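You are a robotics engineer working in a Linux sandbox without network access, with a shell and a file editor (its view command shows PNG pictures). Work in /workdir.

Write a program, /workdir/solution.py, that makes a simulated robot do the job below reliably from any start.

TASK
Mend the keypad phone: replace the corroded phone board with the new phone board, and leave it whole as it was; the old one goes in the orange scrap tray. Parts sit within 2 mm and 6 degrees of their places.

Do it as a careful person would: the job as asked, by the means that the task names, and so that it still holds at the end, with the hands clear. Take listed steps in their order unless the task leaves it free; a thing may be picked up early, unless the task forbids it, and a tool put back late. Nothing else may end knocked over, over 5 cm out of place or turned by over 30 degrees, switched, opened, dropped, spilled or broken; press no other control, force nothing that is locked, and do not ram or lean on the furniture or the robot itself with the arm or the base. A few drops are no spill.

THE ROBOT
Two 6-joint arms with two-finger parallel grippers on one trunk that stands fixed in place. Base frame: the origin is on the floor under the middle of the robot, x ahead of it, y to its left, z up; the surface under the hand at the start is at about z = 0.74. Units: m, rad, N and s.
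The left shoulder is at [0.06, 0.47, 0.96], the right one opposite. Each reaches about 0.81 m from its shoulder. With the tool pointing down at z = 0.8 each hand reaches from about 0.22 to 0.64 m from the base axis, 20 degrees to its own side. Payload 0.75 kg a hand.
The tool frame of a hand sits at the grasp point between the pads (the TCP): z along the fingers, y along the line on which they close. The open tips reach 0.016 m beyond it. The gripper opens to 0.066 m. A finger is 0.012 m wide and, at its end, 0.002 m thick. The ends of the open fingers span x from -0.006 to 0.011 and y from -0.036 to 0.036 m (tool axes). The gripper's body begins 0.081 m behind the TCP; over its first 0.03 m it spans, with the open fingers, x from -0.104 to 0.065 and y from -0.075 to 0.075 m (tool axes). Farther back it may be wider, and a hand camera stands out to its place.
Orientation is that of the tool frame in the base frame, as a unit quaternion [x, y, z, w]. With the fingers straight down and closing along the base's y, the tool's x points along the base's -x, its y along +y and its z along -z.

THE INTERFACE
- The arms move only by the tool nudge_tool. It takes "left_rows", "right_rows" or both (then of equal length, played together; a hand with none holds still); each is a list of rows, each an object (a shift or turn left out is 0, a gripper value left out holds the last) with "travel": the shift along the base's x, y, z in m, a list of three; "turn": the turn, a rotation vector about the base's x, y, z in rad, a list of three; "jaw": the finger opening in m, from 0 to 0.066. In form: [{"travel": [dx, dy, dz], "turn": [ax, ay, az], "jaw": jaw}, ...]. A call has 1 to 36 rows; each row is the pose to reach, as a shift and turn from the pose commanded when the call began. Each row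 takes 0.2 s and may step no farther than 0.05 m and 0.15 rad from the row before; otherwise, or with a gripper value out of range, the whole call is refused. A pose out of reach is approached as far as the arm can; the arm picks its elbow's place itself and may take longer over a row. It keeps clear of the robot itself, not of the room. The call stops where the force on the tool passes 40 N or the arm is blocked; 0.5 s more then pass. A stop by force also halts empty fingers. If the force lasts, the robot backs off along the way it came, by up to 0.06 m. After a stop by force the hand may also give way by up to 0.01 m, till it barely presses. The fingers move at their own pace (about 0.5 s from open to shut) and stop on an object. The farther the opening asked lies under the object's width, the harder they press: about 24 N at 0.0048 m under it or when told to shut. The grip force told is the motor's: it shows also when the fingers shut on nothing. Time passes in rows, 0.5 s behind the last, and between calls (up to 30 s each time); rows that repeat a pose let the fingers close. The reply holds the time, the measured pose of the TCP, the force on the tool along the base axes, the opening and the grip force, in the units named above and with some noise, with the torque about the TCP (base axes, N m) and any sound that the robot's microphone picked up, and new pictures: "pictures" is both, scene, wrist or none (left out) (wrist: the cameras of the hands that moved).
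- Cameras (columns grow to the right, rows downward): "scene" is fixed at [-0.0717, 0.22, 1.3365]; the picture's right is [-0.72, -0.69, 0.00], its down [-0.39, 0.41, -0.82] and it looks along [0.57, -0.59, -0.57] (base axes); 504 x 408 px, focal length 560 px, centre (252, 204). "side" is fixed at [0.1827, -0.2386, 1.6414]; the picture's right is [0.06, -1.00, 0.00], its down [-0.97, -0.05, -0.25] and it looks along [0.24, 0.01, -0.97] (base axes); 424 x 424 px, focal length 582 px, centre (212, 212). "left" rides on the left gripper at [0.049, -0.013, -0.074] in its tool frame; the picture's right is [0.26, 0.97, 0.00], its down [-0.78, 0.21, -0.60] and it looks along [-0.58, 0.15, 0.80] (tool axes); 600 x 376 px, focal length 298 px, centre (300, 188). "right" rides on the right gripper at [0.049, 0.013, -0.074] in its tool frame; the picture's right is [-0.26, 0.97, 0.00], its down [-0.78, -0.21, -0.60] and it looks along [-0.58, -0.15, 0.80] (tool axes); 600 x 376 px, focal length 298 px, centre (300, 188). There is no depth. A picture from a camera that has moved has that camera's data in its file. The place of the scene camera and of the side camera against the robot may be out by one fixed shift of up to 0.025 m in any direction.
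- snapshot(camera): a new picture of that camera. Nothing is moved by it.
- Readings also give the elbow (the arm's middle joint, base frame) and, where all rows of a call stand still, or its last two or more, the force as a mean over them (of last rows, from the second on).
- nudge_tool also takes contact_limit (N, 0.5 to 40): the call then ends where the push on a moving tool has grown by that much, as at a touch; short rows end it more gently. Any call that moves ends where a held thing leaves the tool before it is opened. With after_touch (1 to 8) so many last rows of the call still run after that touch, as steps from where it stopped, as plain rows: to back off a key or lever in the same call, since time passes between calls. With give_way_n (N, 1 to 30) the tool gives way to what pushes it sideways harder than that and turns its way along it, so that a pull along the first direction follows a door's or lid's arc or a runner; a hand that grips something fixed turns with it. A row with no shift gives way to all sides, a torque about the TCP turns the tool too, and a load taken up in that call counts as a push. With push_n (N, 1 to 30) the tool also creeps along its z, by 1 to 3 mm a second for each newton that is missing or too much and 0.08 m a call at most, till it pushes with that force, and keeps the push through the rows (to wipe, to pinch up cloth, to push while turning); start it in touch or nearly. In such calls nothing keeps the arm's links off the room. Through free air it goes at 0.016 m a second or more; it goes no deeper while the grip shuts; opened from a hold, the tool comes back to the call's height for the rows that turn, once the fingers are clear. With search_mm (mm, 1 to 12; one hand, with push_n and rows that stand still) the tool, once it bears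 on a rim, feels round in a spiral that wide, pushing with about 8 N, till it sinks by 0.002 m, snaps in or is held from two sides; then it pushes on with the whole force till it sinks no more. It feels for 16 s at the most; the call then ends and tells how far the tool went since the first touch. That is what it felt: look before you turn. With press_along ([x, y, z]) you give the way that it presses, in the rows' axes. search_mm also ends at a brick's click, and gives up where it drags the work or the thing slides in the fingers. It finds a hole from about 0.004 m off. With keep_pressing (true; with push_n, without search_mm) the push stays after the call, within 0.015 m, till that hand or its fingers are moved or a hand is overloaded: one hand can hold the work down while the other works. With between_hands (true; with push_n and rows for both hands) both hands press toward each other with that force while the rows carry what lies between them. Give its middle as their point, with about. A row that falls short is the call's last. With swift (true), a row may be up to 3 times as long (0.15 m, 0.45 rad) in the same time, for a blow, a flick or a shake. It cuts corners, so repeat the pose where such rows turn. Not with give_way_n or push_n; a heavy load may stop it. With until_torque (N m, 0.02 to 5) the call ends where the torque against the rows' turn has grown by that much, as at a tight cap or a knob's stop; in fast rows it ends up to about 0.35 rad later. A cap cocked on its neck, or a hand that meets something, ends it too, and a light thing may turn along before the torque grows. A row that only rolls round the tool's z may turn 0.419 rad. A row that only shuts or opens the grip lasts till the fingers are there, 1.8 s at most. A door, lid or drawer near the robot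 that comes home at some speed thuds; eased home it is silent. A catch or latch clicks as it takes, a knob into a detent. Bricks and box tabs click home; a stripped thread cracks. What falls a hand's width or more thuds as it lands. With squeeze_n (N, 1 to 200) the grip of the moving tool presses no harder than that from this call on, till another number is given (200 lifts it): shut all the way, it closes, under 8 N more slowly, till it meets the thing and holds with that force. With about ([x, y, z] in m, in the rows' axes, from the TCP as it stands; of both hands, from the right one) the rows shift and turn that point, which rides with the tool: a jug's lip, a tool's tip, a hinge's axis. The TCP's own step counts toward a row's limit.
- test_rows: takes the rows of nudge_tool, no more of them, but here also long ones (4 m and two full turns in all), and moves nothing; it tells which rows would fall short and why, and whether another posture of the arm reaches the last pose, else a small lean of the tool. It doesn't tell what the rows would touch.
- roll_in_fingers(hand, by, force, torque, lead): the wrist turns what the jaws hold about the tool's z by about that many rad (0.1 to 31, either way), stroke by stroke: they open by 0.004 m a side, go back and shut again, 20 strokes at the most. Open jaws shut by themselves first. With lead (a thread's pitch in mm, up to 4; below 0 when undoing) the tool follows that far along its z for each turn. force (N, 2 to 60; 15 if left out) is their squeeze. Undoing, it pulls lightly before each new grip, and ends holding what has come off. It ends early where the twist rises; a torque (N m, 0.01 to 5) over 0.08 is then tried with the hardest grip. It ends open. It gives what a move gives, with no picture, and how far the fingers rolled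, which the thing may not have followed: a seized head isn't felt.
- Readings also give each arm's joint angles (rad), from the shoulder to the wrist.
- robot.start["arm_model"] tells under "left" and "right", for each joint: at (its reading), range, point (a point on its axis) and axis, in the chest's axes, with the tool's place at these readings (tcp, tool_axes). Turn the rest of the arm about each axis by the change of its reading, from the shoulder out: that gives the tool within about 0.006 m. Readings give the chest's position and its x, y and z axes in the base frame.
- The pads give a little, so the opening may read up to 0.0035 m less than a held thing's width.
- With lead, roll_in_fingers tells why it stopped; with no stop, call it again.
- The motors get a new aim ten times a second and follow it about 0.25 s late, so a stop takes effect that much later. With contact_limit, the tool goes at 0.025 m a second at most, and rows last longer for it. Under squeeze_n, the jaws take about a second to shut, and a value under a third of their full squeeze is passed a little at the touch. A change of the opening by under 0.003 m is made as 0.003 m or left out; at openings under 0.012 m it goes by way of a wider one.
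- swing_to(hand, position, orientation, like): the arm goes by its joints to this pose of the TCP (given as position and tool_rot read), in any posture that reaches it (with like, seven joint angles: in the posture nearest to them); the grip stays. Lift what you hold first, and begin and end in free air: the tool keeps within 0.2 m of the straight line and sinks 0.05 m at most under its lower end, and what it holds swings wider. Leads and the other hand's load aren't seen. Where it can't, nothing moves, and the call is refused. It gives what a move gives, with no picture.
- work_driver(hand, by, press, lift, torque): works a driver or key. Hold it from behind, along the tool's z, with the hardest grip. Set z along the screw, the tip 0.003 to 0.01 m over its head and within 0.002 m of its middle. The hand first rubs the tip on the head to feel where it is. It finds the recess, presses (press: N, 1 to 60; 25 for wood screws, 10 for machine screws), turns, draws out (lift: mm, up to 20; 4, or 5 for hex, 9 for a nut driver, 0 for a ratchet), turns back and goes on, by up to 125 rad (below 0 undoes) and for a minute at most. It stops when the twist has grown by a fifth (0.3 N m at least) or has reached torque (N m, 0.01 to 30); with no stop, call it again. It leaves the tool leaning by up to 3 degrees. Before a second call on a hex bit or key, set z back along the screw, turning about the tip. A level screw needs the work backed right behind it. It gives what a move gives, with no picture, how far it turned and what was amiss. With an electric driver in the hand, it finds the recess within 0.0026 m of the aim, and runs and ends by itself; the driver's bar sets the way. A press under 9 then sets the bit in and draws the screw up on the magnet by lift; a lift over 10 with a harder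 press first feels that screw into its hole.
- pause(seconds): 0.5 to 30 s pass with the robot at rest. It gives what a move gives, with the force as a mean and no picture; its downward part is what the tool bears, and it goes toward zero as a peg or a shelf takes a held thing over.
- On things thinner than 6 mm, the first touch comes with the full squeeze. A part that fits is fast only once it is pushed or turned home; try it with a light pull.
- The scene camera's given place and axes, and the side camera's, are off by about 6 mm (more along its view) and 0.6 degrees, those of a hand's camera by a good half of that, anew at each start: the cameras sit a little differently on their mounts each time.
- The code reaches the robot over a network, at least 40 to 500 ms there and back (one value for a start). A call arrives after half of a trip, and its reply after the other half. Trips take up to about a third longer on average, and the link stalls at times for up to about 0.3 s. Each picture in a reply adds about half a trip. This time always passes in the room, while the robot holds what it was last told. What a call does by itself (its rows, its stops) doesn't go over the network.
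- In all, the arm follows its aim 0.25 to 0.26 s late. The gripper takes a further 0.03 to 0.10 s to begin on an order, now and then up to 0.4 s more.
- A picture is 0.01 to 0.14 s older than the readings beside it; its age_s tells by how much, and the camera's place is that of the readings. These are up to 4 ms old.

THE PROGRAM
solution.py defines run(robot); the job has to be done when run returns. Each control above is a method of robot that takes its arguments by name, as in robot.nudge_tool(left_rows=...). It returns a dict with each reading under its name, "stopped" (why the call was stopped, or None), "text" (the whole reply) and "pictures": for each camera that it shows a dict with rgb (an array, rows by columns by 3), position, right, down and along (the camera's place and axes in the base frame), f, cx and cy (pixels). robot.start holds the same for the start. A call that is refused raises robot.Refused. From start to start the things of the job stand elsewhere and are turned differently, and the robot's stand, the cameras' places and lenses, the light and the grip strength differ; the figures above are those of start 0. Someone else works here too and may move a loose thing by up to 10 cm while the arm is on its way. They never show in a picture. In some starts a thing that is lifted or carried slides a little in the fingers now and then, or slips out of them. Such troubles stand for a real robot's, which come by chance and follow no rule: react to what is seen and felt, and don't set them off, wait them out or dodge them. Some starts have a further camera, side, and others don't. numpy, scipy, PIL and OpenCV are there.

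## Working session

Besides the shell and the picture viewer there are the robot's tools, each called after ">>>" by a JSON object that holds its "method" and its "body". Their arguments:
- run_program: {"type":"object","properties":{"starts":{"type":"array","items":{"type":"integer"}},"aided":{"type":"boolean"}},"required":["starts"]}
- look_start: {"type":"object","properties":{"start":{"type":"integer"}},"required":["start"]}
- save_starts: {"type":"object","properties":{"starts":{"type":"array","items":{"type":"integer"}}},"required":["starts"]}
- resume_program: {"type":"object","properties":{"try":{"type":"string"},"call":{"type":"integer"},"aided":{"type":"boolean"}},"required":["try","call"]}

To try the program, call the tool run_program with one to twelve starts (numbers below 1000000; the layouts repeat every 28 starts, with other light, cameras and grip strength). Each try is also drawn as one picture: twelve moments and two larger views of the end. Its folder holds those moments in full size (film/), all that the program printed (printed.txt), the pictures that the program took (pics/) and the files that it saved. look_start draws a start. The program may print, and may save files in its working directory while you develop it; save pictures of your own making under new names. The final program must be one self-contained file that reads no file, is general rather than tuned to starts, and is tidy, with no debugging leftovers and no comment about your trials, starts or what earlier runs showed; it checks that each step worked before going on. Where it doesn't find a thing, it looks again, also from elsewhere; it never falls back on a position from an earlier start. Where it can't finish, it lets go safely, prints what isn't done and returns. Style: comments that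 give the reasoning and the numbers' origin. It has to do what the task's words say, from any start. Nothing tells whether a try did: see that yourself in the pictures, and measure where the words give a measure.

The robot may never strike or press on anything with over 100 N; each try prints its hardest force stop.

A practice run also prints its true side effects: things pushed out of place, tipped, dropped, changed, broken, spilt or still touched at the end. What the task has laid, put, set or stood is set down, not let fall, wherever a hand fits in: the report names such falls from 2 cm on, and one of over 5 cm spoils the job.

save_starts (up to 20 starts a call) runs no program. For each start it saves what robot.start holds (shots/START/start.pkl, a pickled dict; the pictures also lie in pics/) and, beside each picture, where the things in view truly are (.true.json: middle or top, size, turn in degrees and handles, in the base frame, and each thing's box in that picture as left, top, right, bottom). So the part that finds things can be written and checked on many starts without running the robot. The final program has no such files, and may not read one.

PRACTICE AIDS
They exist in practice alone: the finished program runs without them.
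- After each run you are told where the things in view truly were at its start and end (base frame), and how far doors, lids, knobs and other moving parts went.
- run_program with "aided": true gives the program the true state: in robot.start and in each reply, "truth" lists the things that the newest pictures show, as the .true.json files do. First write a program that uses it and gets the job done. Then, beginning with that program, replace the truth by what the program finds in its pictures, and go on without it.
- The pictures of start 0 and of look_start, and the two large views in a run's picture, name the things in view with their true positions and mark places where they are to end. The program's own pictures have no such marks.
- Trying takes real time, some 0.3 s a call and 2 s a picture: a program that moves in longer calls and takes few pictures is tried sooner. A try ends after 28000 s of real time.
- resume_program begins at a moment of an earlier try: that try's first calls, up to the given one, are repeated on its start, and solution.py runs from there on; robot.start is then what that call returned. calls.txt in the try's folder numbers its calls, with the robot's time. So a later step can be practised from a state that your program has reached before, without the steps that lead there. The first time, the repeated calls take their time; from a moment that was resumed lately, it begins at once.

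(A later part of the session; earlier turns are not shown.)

```bash
cd /workdir && cat src/geom.py
```

```text
import copy
import functools
import math

import cv2
import numpy as np
from scipy import ndimage
from scipy.spatial.transform import Rotation

MM = 0.001
DEG = math.pi / 180


# ---------------------------------------------------------------- frames
# A pose is a 4 x 4 matrix. "a_b" is frame b as seen from frame a.

def pose(shift=(0, 0, 0), turn=(0, 0, 0)):
    """The pose with this origin and this rotation vector."""
    out = np.eye(4)
    out[:3, :3] = Rotation.from_rotvec(turn).as_matrix()
    out[:3, 3] = shift
    return out


def at_mm(x=0.0, y=0.0, z=0.0, yaw=0.0):
    return pose((x * MM, y * MM, z * MM), (0, 0, yaw))


def inv(a_b):
    out = np.eye(4)
    out[:3, :3] = a_b[:3, :3].T
    out[:3, 3] = -a_b[:3, :3].T @ a_b[:3, 3]
    return out


def carry(a_b, points):
    return np.asarray(points) @ a_b[:3, :3].T + a_b[:3, 3]


def turn_of(a_b):
    return Rotation.from_matrix(a_b[:3, :3]).as_rotvec()


def yaw_of(a_b):
    return math.atan2(a_b[1, 0], a_b[0, 0])


def six(a_b):
    return np.r_[a_b[:3, 3], turn_of(a_b)]


def spread(xy, z, tilt, yaw):
    """Standard deviations of a pose in its own axes, from mm and degrees."""
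    return np.array([xy * MM, xy * MM, z * MM, tilt * DEG, tilt * DEG, yaw * DEG])


# ---------------------------------------------------------------- edge models
# Colour weights: the weighted sum of r, g, b is higher inside an outline than
# outside. Differences of channels ignore shadows and glare on grey things.
RED = (1.0, -0.5, -0.5)
PURPLE = (0.3, -1.0, 0.7)
GOLD = (0.6, 0.4, -1.0)
GREEN = (-0.6, 1.0, -0.4)
BLUE = (-1.0, 0.2, 0.8)
ORANGE = (1.0, 0.0, -1.0)
LIGHT = (1 / 3, 1 / 3, 1 / 3)
DARK = (-1 / 3, -1 / 3, -1 / 3)
EITHER = (0.3, 0.4, 0.3)  # for bare metal, which is lighter or darker as the lamp falls

# An edge model is an array with a row for each sample point: place (3),
# outward normal (3), depth of the wall under the edge, colour weights (3),
# direction of the edge (3).
PLACE, NORMAL, WALL, COLOUR, RUN = slice(0, 3), slice(3, 6), 6, slice(7, 10), slice(10, 13)
ONLY_FAR = -1.0  # as a wall depth: use the edge only where its wall is hidden


def edge_rows(points, normals, z, colour, wall):
    n = len(points)
    normals = np.c_[normals, np.zeros(n)]
    return np.c_[np.asarray(points) * MM, np.full(n, z * MM), normals, np.full(n, wall * MM),
                 np.tile(colour, (n, 1)), np.cross((0, 0, 1), normals)]


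def slanted(a, b, outward, colour, count):
    """An edge between two points in space (mm)."""
    a, b = np.array(a, float) * MM, np.array(b, float) * MM
    points = a + np.outer((np.arange(count) + 0.5) / count, b - a)
    rest = np.r_[outward, 0, colour, (b - a) / np.linalg.norm(b - a)]
    return np.c_[points, np.tile(rest, (count, 1))]


def line(a, b, z, colour, wall=0.0, step=1.5):
    """A level edge from a to b (mm), with the coloured side on its left."""
    a, b = np.array(a, float), np.array(b, float)
    length = np.linalg.norm(b - a)
    n = max(2, round(length / step))
    points = a + np.outer((np.arange(n) + 0.5) / n, b - a)
    normal = np.array([b[1] - a[1], a[0] - b[0]]) / length
    return edge_rows(points, np.tile(normal, (n, 1)), z, colour, wall)


def box(x0, x1, y0, y1, z, colour, wall=0.0, corner=0.7, step=1.5, sides="NRFL", hole=False):
    """The straight sides (Near, Right, Far, Left) of a rectangle or of a hole."""
    c = corner
    ends = {"N": ((x0, y1 - c), (x0, y0 + c)), "R": ((x0 + c, y0), (x1 - c, y0)),
            "F": ((x1, y0 + c), (x1, y1 - c)), "L": ((x1 - c, y1), (x0 + c, y1))}
    order = -1 if hole else 1
    return np.vstack([line(*ends[s][::order], z, colour, wall, step) for s in sides])


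def ring(x, y, radius, z, colour, wall=0.0, count=10, hole=False):
    angle = np.arange(count) * 2 * math.pi / count
    out = np.c_[np.cos(angle), np.sin(angle)]
    return edge_rows((x, y) + radius * out, -out if hole else out, z, colour, wall)


def moved(edges, a_b):
    out = edges.copy()
    out[:, PLACE] = carry(a_b, edges[:, PLACE])
    for columns in (NORMAL, RUN):
        out[:, columns] = edges[:, columns] @ a_b[:3, :3].T
    return out


def outlines_from(eye, edges):
    """Where the model's colours end as seen from this point, and which points count."""
    place = edges[:, PLACE].copy()
    sight = eye - place
    facing = np.sum(sight * edges[:, NORMAL], 1) / np.linalg.norm(sight, axis=1)
    # A wall that faces the camera carries the colour down to its foot.
    place[:, 2] -= np.where(facing > 0, np.maximum(edges[:, WALL], 0), 0)
    return place, (edges[:, WALL] >= 0) | (facing < 0.03)


# ---------------------------------------------------------------- pictures

class View:
    """One picture, and a mask of what the fingers and their load hide in it."""

    def __init__(self, picture):
        self.rgb = np.array(picture["rgb"], np.float32)
        self.f = picture["f"]
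        self.centre = np.array([picture["cx"], picture["cy"]])
        self.hidden = np.zeros(self.rgb.shape[:2], np.uint8)

    def project(self, points):
        return self.centre + self.f * points[..., :2] / np.maximum(points[..., 2:], 1e-3)

    def sample(self, pixels, image=None):
        """Values at these places; the middle of the first pixel is (0.5, 0.5)."""
        grid = (pixels - 0.5).astype(np.float32)
        return cv2.remap(self.rgb if image is None else image, grid[..., 0], grid[..., 1],
                         cv2.INTER_LINEAR, borderMode=cv2.BORDER_REPLICATE)

    def shows(self, pixels):
        rows, columns = self.hidden.shape
        u, v = np.floor(pixels).astype(int).T
        inside = (u >= 3) & (u < columns - 3) & (v >= 3) & (v < rows - 3)
        return inside & (self.hidden[v.clip(0, rows - 1), u.clip(0, columns - 1)] == 0)

    def outline(self, points, margin=3):
        """Mask of the convex hull of points that are given in the camera's frame."""
        mask = np.zeros_like(self.hidden)
        pixels = np.round(self.project(points).clip(-4000, 4000)).astype(np.int32)
        hull = cv2.convexHull(pixels)
        cv2.fillConvexPoly(mask, hull, 1)
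        if margin:
            cv2.polylines(mask, [hull], True, 1, 2 * margin)
        return mask

    def from_above(self, cam_plane, half, cell):
        """A square of a plane as seen from above (rows along x), and where it shows."""
        ticks = np.arange(-half, half + 1) * cell
        grid = np.stack([*np.meshgrid(ticks, ticks, indexing="ij"), np.zeros((len(ticks),) * 2)], -1)
        pixels = self.project(carry(cam_plane, grid)).clip(-9, 9999)
        blur = 0.4 * cell * self.f / np.linalg.norm(cam_plane[:3, 3])
        picture = self.sample(pixels, cv2.GaussianBlur(self.rgb, (0, 0), blur))
        return picture, self.shows(pixels.reshape(-1, 2)).reshape(grid.shape[:2])

    def search(self, edges, guess, span, turn, cell, count=4):
        """The best matches of a level model within span and turn of the guess."""
        level = np.median(edges[:, 2])
        edges = edges[::math.ceil(len(edges) / 160)]
        radius = np.linalg.norm(edges[:, :2], axis=1).max()
        reach, rim = math.ceil(span / cell), math.ceil((radius + 0.03) / cell)
        picture, shown = self.from_above(guess @ pose((0, 0, level)), reach + rim, cell)
        shown = cv2.erode(shown.astype(np.float32), np.ones((3, 3)))

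        @functools.cache
        def response(colour, sector):
            """Near 1 by an edge of this colour and direction, near 0 in clutter."""
            signal = picture @ np.array(colour, np.float32)
            dx, dy = (cv2.Sobel(signal, -1, k, 1 - k, scale=-1 / 8) for k in (0, 1))
            cos, sin = math.cos(sector * math.pi / 8), math.sin(sector * math.pi / 8)
            fall = dx * cos + dy * sin
            fall = (abs(fall) if colour == EITHER else fall) - abs(dy * cos - dx * sin)
            edge = cv2.dilate(((fall - 1) / 6).clip(0, 1) * shown, np.ones((3, 3)))
            return (cv2.blur(edge, (3, 3)) - 0.7 * cv2.blur(edge, (17, 17))) * shown

        eye = inv(guess)[:3, 3]
        size = 2 * reach + 1
        best, best_yaw = np.full((size, size), -1.0), np.zeros((size, size))
        for yaw in np.linspace(-turn, turn, 2 * math.ceil(turn * radius / cell / 2) + 1):
            turned = moved(edges, at_mm(yaw=yaw))
            place, usable = outlines_from(eye, turned)
            # Each point is carried along its line of sight into the rectified plane.
            flat = eye[:2] + (place - eye)[:, :2] * ((eye[2] - level) / (eye[2] - place[:, 2:]))
            corners = rim + np.round(flat / cell).astype(int).clip(-rim, rim)
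            sectors = np.round(np.arctan2(turned[:, 4], turned[:, 3]) * 8 / math.pi) % 16
            total, seen = np.zeros((2, size, size), np.float32)
            for k in np.flatnonzero(usable):
                window = tuple(slice(c, c + size) for c in corners[k])
                total += response(tuple(turned[k, COLOUR]), sectors[k])[window]
                seen += shown[window]
            score = total / (0.6 * seen + 0.4 * usable.sum())
            best_yaw[score > best] = yaw
            best = np.maximum(best, score)
        matches = []
        for _ in range(count):
            i, j = np.unravel_index(best.argmax(), best.shape)
            shift = ((i - reach) * cell, (j - reach) * cell, 0)
            matches.append(guess @ pose(shift, (0, 0, best_yaw[i, j])))
            best[max(i - 4, 0):i + 5, max(j - 4, 0):j + 5] = -1
        return matches

    def find_edges(self, edges, cam_thing, reach):
        """Seek each visible model point along its normal, within reach pixels.

        Gives the indices of the visible points, their places, their normals in
        the picture, the found places along these normals and the contrasts.
        """
        place, usable = outlines_from(inv(cam_thing)[:3, 3], edges)
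        in_cam = carry(cam_thing, place)
        pixel = self.project(in_cam)
        index = np.flatnonzero(usable & (in_cam[:, 2] > 0.02) & self.shows(pixel))
        place, pixel, normal3 = place[index], pixel[index], edges[index, NORMAL]
        if len(index) == 0:
            return index, place, pixel, np.zeros(0), np.zeros(0)
        tangent = self.project(carry(cam_thing, place + 1e-4 * edges[index, RUN])) - pixel
        tangent /= np.linalg.norm(tangent, axis=1, keepdims=True)
        normal = tangent[:, ::-1] * (1, -1)
        outward = self.project(carry(cam_thing, place + 1e-4 * normal3)) - pixel
        normal *= np.sign(np.sum(normal * outward, 1, keepdims=True))
        steps = np.arange(-reach - 3, reach + 3.01, 0.5)
        lines = pixel[:, None] + steps[:, None] * normal[:, None]
        rgb = sum(self.sample(lines + k * tangent[:, None]) for k in (-1, 0, 1)) / 3
        signal = np.einsum("nsc,nc->ns", rgb, edges[index, COLOUR])
        # The fall of the signal per pixel, smoothed over about the lens's blur.
        fall = -2 * ndimage.gaussian_filter1d(signal, 1.4, axis=1, order=1, mode="nearest")
        either = np.all(edges[index, COLOUR] == EITHER, 1)
        fall[either] = abs(fall[either])
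        peak = (fall[:, 1:-1] >= fall[:, :-2]) & (fall[:, 1:-1] > fall[:, 2:])
        near = np.exp(-0.5 * (steps[1:-1] / (0.7 * reach)) ** 2) * (abs(steps[1:-1]) <= reach)
        merit = np.sqrt(fall[:, 1:-1].clip(0)) * peak * near
        best = merit.argmax(1) + 1
        rows = np.arange(len(index))
        before, top, after = (fall[rows, best + k] for k in (-1, 0, 1))
        bend = np.minimum(before - 2 * top + after, -1e-6)
        offset = steps[best] + 0.25 * ((before - after) / bend).clip(-1, 1)
        contrast = np.where(merit.max(1) > 0, top, 0)
        return index, place, normal, np.sum(normal * pixel, 1) + offset, contrast

    def fit(self, edges, guess, doubt, reaches=(8, 5, 3, 2, 2)):
        """Fit a model's pose in the camera's frame; guess and doubt are the prior."""
        cam_thing = guess
        prior = np.diag(1 / doubt ** 2)
        for reach in reaches:
            index, place, normal, found, contrast = self.find_edges(edges, cam_thing, reach)
            if len(index) < 8:
                return Fit(cam_thing, 0, len(index), doubt)
            # Grain gives falls of up to about 1.5 grey levels per pixel.
            trust = ((contrast - 1.5) / 4).clip(0, 1)
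            for scale in np.geomspace(reach, max(0.5, reach / 5), 4):
                in_cam = carry(cam_thing, place)
                miss = found - np.sum(normal * self.project(in_cam), 1)
                push = self.f / in_cam[:, 2:] * np.c_[
                    normal, -np.sum(normal * in_cam[:, :2], 1) / in_cam[:, 2]]
                push = push @ cam_thing[:3, :3]
                jacobian = np.c_[push, np.cross(place, push)]
                # Neighbouring points err alike, so each counts as good to 1 pixel.
                weight = trust / (1 + (miss / scale) ** 2) ** 2
                information = jacobian.T @ (weight[:, None] * jacobian) + prior
                pull = jacobian.T @ (weight * miss) - prior @ six(inv(guess) @ cam_thing)
                step = np.linalg.solve(information, pull)
                cam_thing = cam_thing @ pose(step[:3], step[3:])
        hits = int(np.sum((abs(miss) < 1.0) & (trust > 0.3)))
        return Fit(cam_thing, hits, len(index), np.sqrt(np.diag(np.linalg.inv(information))))


class Fit:
    """A fitted pose, how many of the visible model points agree, and its doubt."""

    def __init__(self, cam_thing, hits, visible, doubt):
        self.pose, self.hits, self.doubt = cam_thing, hits, doubt
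        self.share = hits / max(visible, 1)

    def good(self):
        """Right fits agree in 0.8 to 1 of their points, wrong ones in under 0.6."""
        return self.hits >= 25 and self.share >= 0.66
```

```bash
cd /workdir && cat src/arm.py
```

```text
# ---------------------------------------------------------------- the arm
# The hand frame has its origin between the ends of the fingers. With the
# fingers down its axes are the base's: x ahead, y along the jaws, z up.
TOOL_HAND = pose((0.0035, 0, 0.016), (0, math.pi, 0))
OPEN = 0.066
JOINTS = [0, 1, 3, 4, 5, 6]  # the third of the seven readings is no real joint
LIFT, ROLL = 1, 5

# Friction holds each joint until its aim is this far away (rad), and each new
# aim scatters by the second amount; both come from stepping single joints.
STICTION = np.array([2.6, 0, 0, 3.4, 4.0, 3.6]) * 1e-3
SCATTER = np.array([1.5, 2.3, 2.8, 2.6, 3.2, 3.1]) * 1e-3
# The friction and the sag of shoulder and elbow grow with the lever on which the
# hand's weight acts (rad per m); fitted to some hundred moves over the table.
LOADED_STICTION, SAG = 0.028, 0.04


def gap(a, b):
    """Shift and turn, in the base's axes, that lead from pose a to pose b."""
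    return np.r_[b[:3, 3] - a[:3, 3], turn_of(b @ inv(a))]


def shifted(a, step):
    """Pose a after a shift (and turn) in the base's axes."""
    out = a.copy()
    out[:3, 3] += step[:3]
    if len(step) == 6:
        out[:3, :3] = Rotation.from_rotvec(step[3:]).as_matrix() @ a[:3, :3]
    return out


def raised(a, height):
    return shifted(a, (0, 0, height))


class Arm:
    """The right arm, driven so that the fingers come to rest where they are sent."""

    def __init__(self, robot):
        self.robot = robot
        self.reply = robot.start
        model, chest = robot.start["arm_model"]["right"], robot.start["chest position"]
        self.zero = np.array(model["at"])[JOINTS]
        self.points = np.array(model["point"])[JOINTS] + chest
        self.axes = np.array(model["axis"])[JOINTS]
        self.limits = np.array(model["range"])[JOINTS]
        axes = Rotation.from_matrix(np.array(model["tool_axes"]).T)
        self.zero_hand = pose(np.add(model["tcp"], chest), axes.as_rotvec()) @ TOOL_HAND
        # The joint angles at which the present command would leave no friction.
        self.aim = self.joints()
        # The turn from the hand's attitude as read to its true one.
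        self.lean = np.eye(3)

    def joints(self):
        return np.array(self.reply["right_joint angles"])[JOINTS]

    def read(self):
        turn = Rotation.from_quat(self.reply["right_tool_rot"]).as_rotvec()
        return pose(self.reply["right_position"], turn) @ TOOL_HAND

    def hand(self):
        out = self.read()
        out[:3, :3] = self.lean @ out[:3, :3]
        return out

    def width(self):
        return self.reply["right_width"]

    def force(self):
        return np.array(self.reply.get("right_mean force", self.reply["right_ft_force"]))

    def bearing(self):
        """The upward force that the shoulder's lift motor shows, with its friction."""
        lever = self.forward(self.joints())[1][:, LIFT]
        return lever @ np.r_[self.force(), self.reply["right_ft_torque"]] / lever[2]

    def arc(self):
        """The shift of the hand per unit of rise when the lift joint moves alone."""
        lever = self.forward(self.joints())[1][:3, LIFT]
        return lever / lever[2]

    def forward(self, joints):
        """The hand's pose at these joint angles, and its Jacobian."""
        chain, axes, points = np.eye(4), [], []
        for point, axis, angle in zip(self.points, self.axes, joints - self.zero):
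            axes.append(chain[:3, :3] @ axis)
            points.append(carry(chain, point))
            chain = chain @ pose(point, axis * angle) @ pose(-point)
        hand = chain @ self.zero_hand
        return hand, np.r_[np.cross(axes, hand[:3, 3] - np.array(points)).T, np.array(axes).T]

    def stiction(self, joints):
        return STICTION + LOADED_STICTION * abs(self.forward(joints)[1][2])

    def command(self, aim):
        """The pose of the tool that has to be asked for so that it sags to this aim."""
        return self.forward(aim + SAG * self.forward(aim)[1][2])[0] @ inv(TOOL_HAND)

    def inverse(self, goal, joints):
        for _ in range(3):
            hand, jacobian = self.forward(joints)
            joints = joints + np.linalg.solve(jacobian, gap(hand, goal))
        return joints

    def solve(self, goal):
        """The joint angles for a pose, with the wrist's roll within half a turn."""
        joints, now = self.joints(), self.hand()
        joints[ROLL] -= yaw_of(goal) - yaw_of(now)
        goal = shifted(self.forward(self.joints())[0], gap(now, goal))
        joints = self.inverse(goal, self.inverse(goal, joints))
        joints[ROLL] = (joints[ROLL] + math.pi) % (2 * math.pi) - math.pi
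        return joints

    def reaches(self, goal, margin=0.1):
        joints = self.solve(goal)
        return bool(np.all((joints > self.limits[:, 0] + margin) & (joints < self.limits[:, 1] - margin)))

    def roll_to(self, angle):
        """Turn the last joint alone; it cannot pass the half turn, so no short cut."""
        step = np.eye(6)[ROLL] * (angle - self.aim[ROLL]) / 2
        count = math.ceil(abs(step[ROLL]) / 0.14)
        for _ in range(2):
            self.send([self.aim + step * (k + 1) / count for k in (*range(count), count - 1)])

    def send(self, aims, jaw=None, touching=False, **options):
        """Play these joint aims as rows, and update the estimate of the aim."""
        before, origin = self.joints(), self.command(self.aim)
        rows = []
        for aim in aims:
            step = gap(origin, self.command(aim))
            rows.append({"travel": step[:3].tolist(), "turn": step[3:].tolist()})
            if jaw is not None:
                rows[-1]["jaw"] = float(np.clip(jaw, 0, OPEN))
        self.reply = self.robot.nudge_tool(right_rows=rows, pictures="none", **options)
        now = self.joints()
        if self.reply["stopped"] or "out of reach" in self.reply["text"]:
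            self.aim = now
        elif touching:
            self.aim = aims[-1]
        else:
            # A joint that moved trails its aim by its stiction; one that stood
            # still has its aim nearer than that. A long move changes the sag,
            # so there the reading is trusted fully.
            slack, went, band = aims[-1] - now, now - before, self.stiction(now)
            told = np.where(abs(went) > 0.0025, np.sign(went) * band, slack.clip(-0.6 * band, 0.6 * band))
            trust = 0.9 if abs(went).max() > 0.05 else 0.55
            self.aim = aims[-1] + trust * (told - slack)
        return self.reply["stopped"]

    def path(self, goal, pace):
        """Joint aims along a straight line, each leading its joint by the stiction."""
        step = gap(self.hand(), goal)
        joints = self.joints()
        begin = self.forward(joints)[0]
        count = math.ceil(max(np.linalg.norm(step[:3]) / pace, np.linalg.norm(step[3:]) / 0.08, 1))
        count = min(count, 32)
        aims = []
        for k in range(1, count + 1):
            last, joints = joints, self.inverse(shifted(begin, step * k / count), joints)
            lead = ((joints - last) * count / SCATTER / 2).clip(-1, 1)
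            aims.append(joints + lead * self.stiction(joints))
        return aims

    def move(self, goal, pace=0.025, **options):
        aims = self.path(goal, pace)
        return self.send(aims + aims[-1:] * 2, **options)

    def settle(self, goal, xy=0.5 * MM, z=1.5 * MM, turn=0.6 * DEG, along=(0, 0, 1), tries=12):
        """Creep up to a pose, moving only those joints that are worth their scatter.

        The hand may end up to z higher or lower, on the line of direction along.
        """
        scale = np.eye(6)
        scale[:2, 2] = -np.array(along[:2])
        scale /= np.array([xy, xy, z, turn, turn, turn])[:, None]
        for _ in range(tries):
            error = scale @ gap(self.hand(), goal)
            if np.all(abs(error) <= 1):
                break
            joints = self.joints()
            jacobian = scale @ self.forward(joints)[1]
            risk = np.sum((0.6 * SCATTER * jacobian) ** 2, 0)
            best = (math.inf, None)
            for code in range(1, 64):
                used = (code >> np.arange(6)) & 1 == 1
                step = np.zeros(6)
                step[used] = np.linalg.lstsq(jacobian[:, used], error, rcond=None)[0]
                cost = np.sum((error - jacobian @ step) ** 2) + risk[used].sum()
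                best = min(best, (cost, step), key=lambda pair: pair[0])
            step = best[1]
            self.send([joints + step + np.sign(step) * (self.stiction(joints) - 0.7 * SCATTER)] * 2)

    def sink(self, depth):
        """Aim this far under the hand by the lift joint alone.

        Friction holds the other joints, so the hand keeps to one known arc.
        """
        aim = self.joints()
        step = -depth / self.forward(aim)[1][2, LIFT]
        aim[LIFT] += step + np.sign(step) * self.stiction(aim)[LIFT]
        self.send([aim] * 3, touching=True)

    def relax(self):
        self.send([self.joints()] * 2, touching=True)

    def jaws(self, opening, **options):
        return self.send([self.aim] * 6, jaw=opening, touching=True, **options)
```

```bash
cd /workdir && cat src/models.py src/bench.py
```

```text
# ---------------------------------------------------------------- the things
# All measures are in mm and come from fitting each model to a dozen wrist
# pictures from different sides. The parts are drawn where they sit in the
# phone: x from the middle of the back shell toward the earpiece, z from the table.

# The wrist camera in the hand frame; its true place is measured at each start.
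HAND_CAM = pose((-0.04516, 0.01296, 0.0906), (2.0492, 1.5777, 0.5222))


def finger_edges(opening):
    """The end and the two slanting outlines of each finger, in the hand frame."""
    edges = []
    for side in (1, -1):
        y = side * opening / MM / 2
        far, up_far = np.array([4.75, y, 0]), np.array([3.43, side * 0.91, 10])
        near, up_near = np.array([-5.07, y + side * 2.07, 0]), np.array([-2.1, side * 4.1, 10])
        edges += [slanted((-3.75, y, 0), (3.75, y, 0), (0, -side, -1), DARK, 10),
                  slanted(far + 0.1 * up_far, far + 2 * up_far, (1, 0, -0.3), DARK, 20),
                  slanted(near + 0.1 * up_near, near + 2 * up_near, (-1, 0, -0.3), DARK, 20)]
    return np.vstack(edges)


def finger_corners(opening, side):
    """Points whose hull covers one finger in the wrist picture."""
    y = opening / MM / 2
    corners = [(-4.75, y, 0), (4.75, y, 0), (-5.07, y + 2.1, 0), (4.75, y + 2.1, 0),
               (-16.6, y + 24.6, 55), (23.6, y + 5, 55), (-16.6, y + 3, 55),
               (23.6, y + 60, 55), (-16.6, y + 60, 62)]
    return np.array(corners) * (MM, side * MM, MM)


COVER_WINDOWS = [(7.41, 40.7, 16.25), (-51.32, -10.32, 18.43)]  # from x, to x, half width


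def cover_edges():
    edges = [box(-59.46, 59.46, -25.82, 25.82, 45.75, RED, ONLY_FAR, corner=9)]
    for x0, x1, y in COVER_WINDOWS:
        edges.append(box(x0, x1, -y, y, 46.6, RED, ONLY_FAR, corner=1.5, hole=True))
    return np.vstack(edges)


def keypad_edges():
    """Call keys, ring key, key block, mat, the twelve keys and the two pin holes."""
    top = 46.6
    edges = [box(4.2, 6.25, 7.85, 13.85, top, GREEN, step=0.8, corner=0.5),
             box(4.2, 6.25, -13.85, -7.85, top, RED, step=0.8, corner=0.5),
             box(3.07, 13.1, -4.68, 4.68, top, LIGHT, corner=2.7, step=1),
             box(-23.1, 15.4, -17.25, 17.25, 46.1, DARK, 5.1, corner=3),
             box(-25.8, 25.8, -21.46, 21.46, 41.0, EITHER, ONLY_FAR, corner=4, step=2.5)]
    for x in -1.37 - 5.72 * np.arange(4):
        for y in (-10.64, 0, 10.64):
            edges.append(box(x - 2.43, x + 2.43, y - 4.71, y + 4.71, top, LIGHT, corner=1.5, step=3))
    edges += [ring(22.5, y, 1.86, 41.0, EITHER) for y in (-18, 18)]
    return moved(np.vstack(edges), at_mm(-27))


def screen_edges():
    """White frame, black glass, and the orange strip that tells which end is which."""
    edges = [box(-21, 21, -19, 19, 44.4, LIGHT, ONLY_FAR, corner=1.5),
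             box(-15.8, 19.33, -17.3, 17.3, 44.4, DARK, corner=1),
             box(-20.76, -16.6, -11.85, 11.85, 44.4, ORANGE, step=1, sides="NRL")]
    return moved(np.vstack(edges), at_mm(21.8))


def earpiece_edges():
    """Only the dark grille counts: the frame mirrors what is around it."""
    return moved(box(-2.38, 2.38, -5.92, 5.92, 44.6, DARK, corner=0.5, step=0.6), at_mm(49.9))


def board_edges(clean):
    """Outline, pin holes, the guides of the screen and, if clean, the key contacts."""
    top, metal = 39.0, tuple(-c for c in PURPLE)
    outline = box(-54.15, 55.8, -21.5, 21.5, top, PURPLE, 2, corner=5, step=2, sides="NRL")
    edges = [line((55.8, y), (55.8, y + 9), top, PURPLE, 2) for y in (-17, 8)]
    for x in (4.8, 40.2):
        outline = outline[abs(outline[:, 0] / MM - x) > 4.5]
        edges += [line((x - 2.5 * side, 19.45 * side), (x + 2.5 * side, 19.45 * side), top, metal)
                  for side in (1, -1)]
    edges += [box(x, x + 2.2, -10.9, 10.9, 41, metal, 2, sides="NF") for x in (-1.65, 43.35)]
    edges += [ring(-4.5, y, 1.83, top, PURPLE, count=8, hole=True) for y in (-18, 18)]
    if clean:
        contacts = [(-49.05 + 7.65 * k, y) for k in range(4) for y in (-12.4, 0, 12.4)]
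        contacts += [(x, y) for x in (-18.75, -12.3) for y in (-14.45, 14.45)] + [(-15.55, 0)]
        edges += [ring(x, y, 3.02, top, GOLD, count=8) for x, y in contacts]
    return np.vstack([outline, *edges])


def shell_edges():
    """The back shell with its three gold contacts, and the holder's jaws and plate."""
    edges = [box(-59, 59, -25.57, 25.57, 33.04, DARK, ONLY_FAR, corner=10, step=2, sides="RL"),
             box(-69.83, -60, -14.9, 14.9, 31.68, DARK, ONLY_FAR, corner=1, sides="NRL"),
             box(60, 69.83, -14.9, 14.9, 31.68, DARK, ONLY_FAR, corner=1, sides="FRL"),
             box(-83.25, 83.25, -47.29, 47.29, 11.74, EITHER, ONLY_FAR, corner=8, step=2, sides="RL")]
    for y in (-43, 33):
        edges.append(box(-83.25, 83.25, y, y + 10, 11.74, EITHER, ONLY_FAR, 0, 1, sides="NF"))
    for y in (2.96, 7.44, 11.92):
        edges.append(box(-16.03, -11.89, y - 1.05, y + 1.05, 37.38, (0.5, 0.5, 0), 0, 0.5, 1))
    for quadrant in range(4):
        angle = (np.linspace(15, 75, 4) + 90 * quadrant) * DEG
        out = np.c_[np.cos(angle), np.sin(angle)]
        edges.append(edge_rows(np.sign(out) * (51.35, 17.83) + 7.73 * out, out, 32.87, DARK, ONLY_FAR))
    return np.vstack(edges)


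def rest_edges(colour):
    """A strip of 30 x 200 with two rails whose tops are lighter than their sides."""
    edges = [box(-98.85, 98.85, -14.62, 14.62, 6.5, colour, 6.5, corner=4, step=step, sides=sides)
             for sides, step in (("RL", 5), ("NF", 1))]
    for y in (-11.84, 7.11):
        edges.append(box(-97, 97, y, y + 4.73, 12, LIGHT, corner=1, step=5, sides="RL"))
    return np.vstack(edges)


def tray_edges():
    return box(-75, 75, -37.5, 37.5, 21.5, ORANGE, 18.2, corner=9, step=1.5)


def block(x0, x1, y, z0, z1):
    return np.array([(x, side * y, z) for x in (x0, x1) for side in (1, -1) for z in (z0, z1)]) * MM


class Thing:
    """Something to be seen. Its own frame lies at origin in the frame it is drawn in."""

    def __init__(self, name, edges, extent, origin):
        self.name = name
        self.seat = at_mm(*origin)
        self.edges = moved(edges, inv(self.seat))
        self.corners = carry(inv(self.seat), block(*extent))
        self.bottom, self.top = self.corners[:, 2].min(), self.corners[:, 2].max()
        self.pose = None
        self.most_doubt = np.inf
        self.load = {}  # the parts that lie on it, lowest first, and where


class Part(Thing):
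    """A part of the phone. Its own frame lies where the finger ends grip it.

    width and squeeze: what the jaws meet (mm) and how hard they hold (N).
    guides: how far above its seat the part meets its pins, tabs or rim (mm).
    facing: the hand's turn against the part. With half a turn, the 0.104 m of
    the gripper's body point to the robot, clear of the leaflet behind the work.
    """

    def __init__(self, name, edges, extent, grip, width, squeeze, guides, facing, windows=()):
        super().__init__(name, edges, extent, grip)
        self.width, self.squeeze, self.guides = width * MM, squeeze, guides * MM
        self.facing = facing
        self.windows = [carry(inv(self.seat), block(*w, extent[4] - 2, extent[4])) for w in windows]


# ---------------------------------------------------------------- seeing
TABLE = 0.74


class Mishap(Exception):
    """A step did not work; it may be tried again."""


def uncovered(edges, eye, blocks):
    """The model points that none of these upright blocks hides from the eye."""
    sight = eye - edges[:, PLACE]
    keep = np.ones(len(edges), bool)
    for corners in blocks:
        low, high = corners.min(0), corners.max(0)
        for z in (low[2], high[2]):
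            rise = (z - edges[:, 2]).clip(0)[:, None]
            crossing = edges[:, :2] + sight[:, :2] * rise / sight[:, 2:]
            inside = np.all((crossing > low[:2] - 0.5 * MM) & (crossing < high[:2] + 0.5 * MM), 1)
            keep &= ~(inside & (edges[:, 2] < high[2] - 0.1 * MM))
    return edges[keep]


class Eyes:
    """Measures the things with the wrist camera.

    The readings are off by some mm and degrees, but steadily so around any one
    posture. So each thing is measured anew, against the hand, before it is used.
    """

    def __init__(self, robot):
        self.robot, self.arm = robot, Arm(robot)
        self.hand_cam = HAND_CAM
        self.gain = None
        self.view = None
        self.held, self.hand_part = None, None

    def camera(self):
        return self.arm.hand() @ self.hand_cam

    def look(self):
        """A new picture, with the fingers and their load masked and the table's grey made 140."""
        self.view = view = View(self.robot.snapshot(camera="right")["pictures"]["right"])
        for side in (1, -1):
            corners = finger_corners(self.arm.width(), side)
            view.hidden |= view.outline(carry(inv(self.hand_cam), corners))
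        if self.gain is None:
            self.gain = 140 / np.median(view.rgb[view.hidden == 0], axis=0)
        view.rgb *= self.gain
        if self.held:
            self.check_hold()

    def measure_mount(self):
        """Fit the outlines of the fingers, which tell the camera's place on the hand."""
        bare = copy.copy(self.view)
        bare.hidden = np.zeros_like(bare.hidden)
        return bare.fit(finger_edges(self.arm.width()), inv(HAND_CAM), spread(3, 3.5, 0.25, 0.25),
                        reaches=(25, 16, 10, 6, 3, 2, 2))

    def match(self, edges, guess, doubt, span=0.0, turn=0.0):
        """The best fit of a model near a guess, or within span and turn of it."""
        view, cam_guess = self.view, inv(self.camera()) @ guess
        fits = [view.fit(edges, cam_guess, doubt, reaches=(6, 4, 3, 2, 2))]
        if span:
            pixel = np.linalg.norm(cam_guess[:3, 3]) / view.f
            starts = view.search(edges, cam_guess, span, turn, max(1.5 * pixel, span / 130))
            fits += [view.fit(edges, start, doubt) for start in starts]
        return max(fits, key=lambda fit: fit.hits * fit.share)

    def edges_of(self, thing, first=0):
        """What shows of a thing and of the parts on it, from the given layer up."""
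        eye = (inv(thing.pose) @ self.camera())[:3, 3]
        layers = [(thing, np.eye(4)), *thing.load.items()]
        blocks = [carry(spot, layer.corners) for layer, spot in layers]
        return np.vstack([uncovered(moved(layer.edges, spot), eye, blocks[k + 1:])
                          for k, (layer, spot) in enumerate(layers) if k >= first])

    def measure(self, thing, doubt, span=0.0, turn=0.0, first=0):
        """Update a thing's pose from the newest picture; tells whether it was seen."""
        doubt = np.minimum(doubt, thing.most_doubt)
        fit = self.match(self.edges_of(thing, first), thing.pose, doubt, span, turn)
        if fit.good():
            thing.pose = self.camera() @ fit.pose
        return fit.good()

    def level_by(self, thing):
        """What stands level shows how the hand truly leans."""
        seen = inv(self.camera()) @ thing.pose
        turn = Rotation.from_rotvec(np.cross(thing.pose[:3, 2], (0, 0, 1)))
        self.arm.lean = turn.as_matrix() @ self.arm.lean
        thing.pose = self.camera() @ seen

    def check_hold(self):
        """Measure how the held part lies in the fingers, and mask it in the view."""
        part, view = self.held, self.view
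        if abs(self.arm.width() - part.width) > 4 * MM:
            raise Mishap(f"the {part.name} is not between the fingers")
        guess = self.arm.hand() @ self.hand_part
        fit = self.match(part.edges, guess, np.minimum(spread(1, 0.5, 1, 1), part.most_doubt))
        if fit.share < 0.8:
            fit = self.match(part.edges, guess, np.minimum(spread(3, 3, 6, 3), part.most_doubt), 15 * MM, 6 * DEG)
        if not fit.good():
            raise Mishap(f"the {part.name} is not seen in the fingers")
        self.hand_part = self.hand_cam @ fit.pose
        part.pose = self.arm.hand() @ self.hand_part
        mask = view.outline(carry(fit.pose, part.corners), margin=2)
        for window in part.windows:
            upper, lower = (view.outline(carry(fit.pose, window[k::2]), 0) for k in (0, 1))
            mask &= 1 - cv2.erode(upper & lower, np.ones((5, 5)))
        view.hidden |= mask
```

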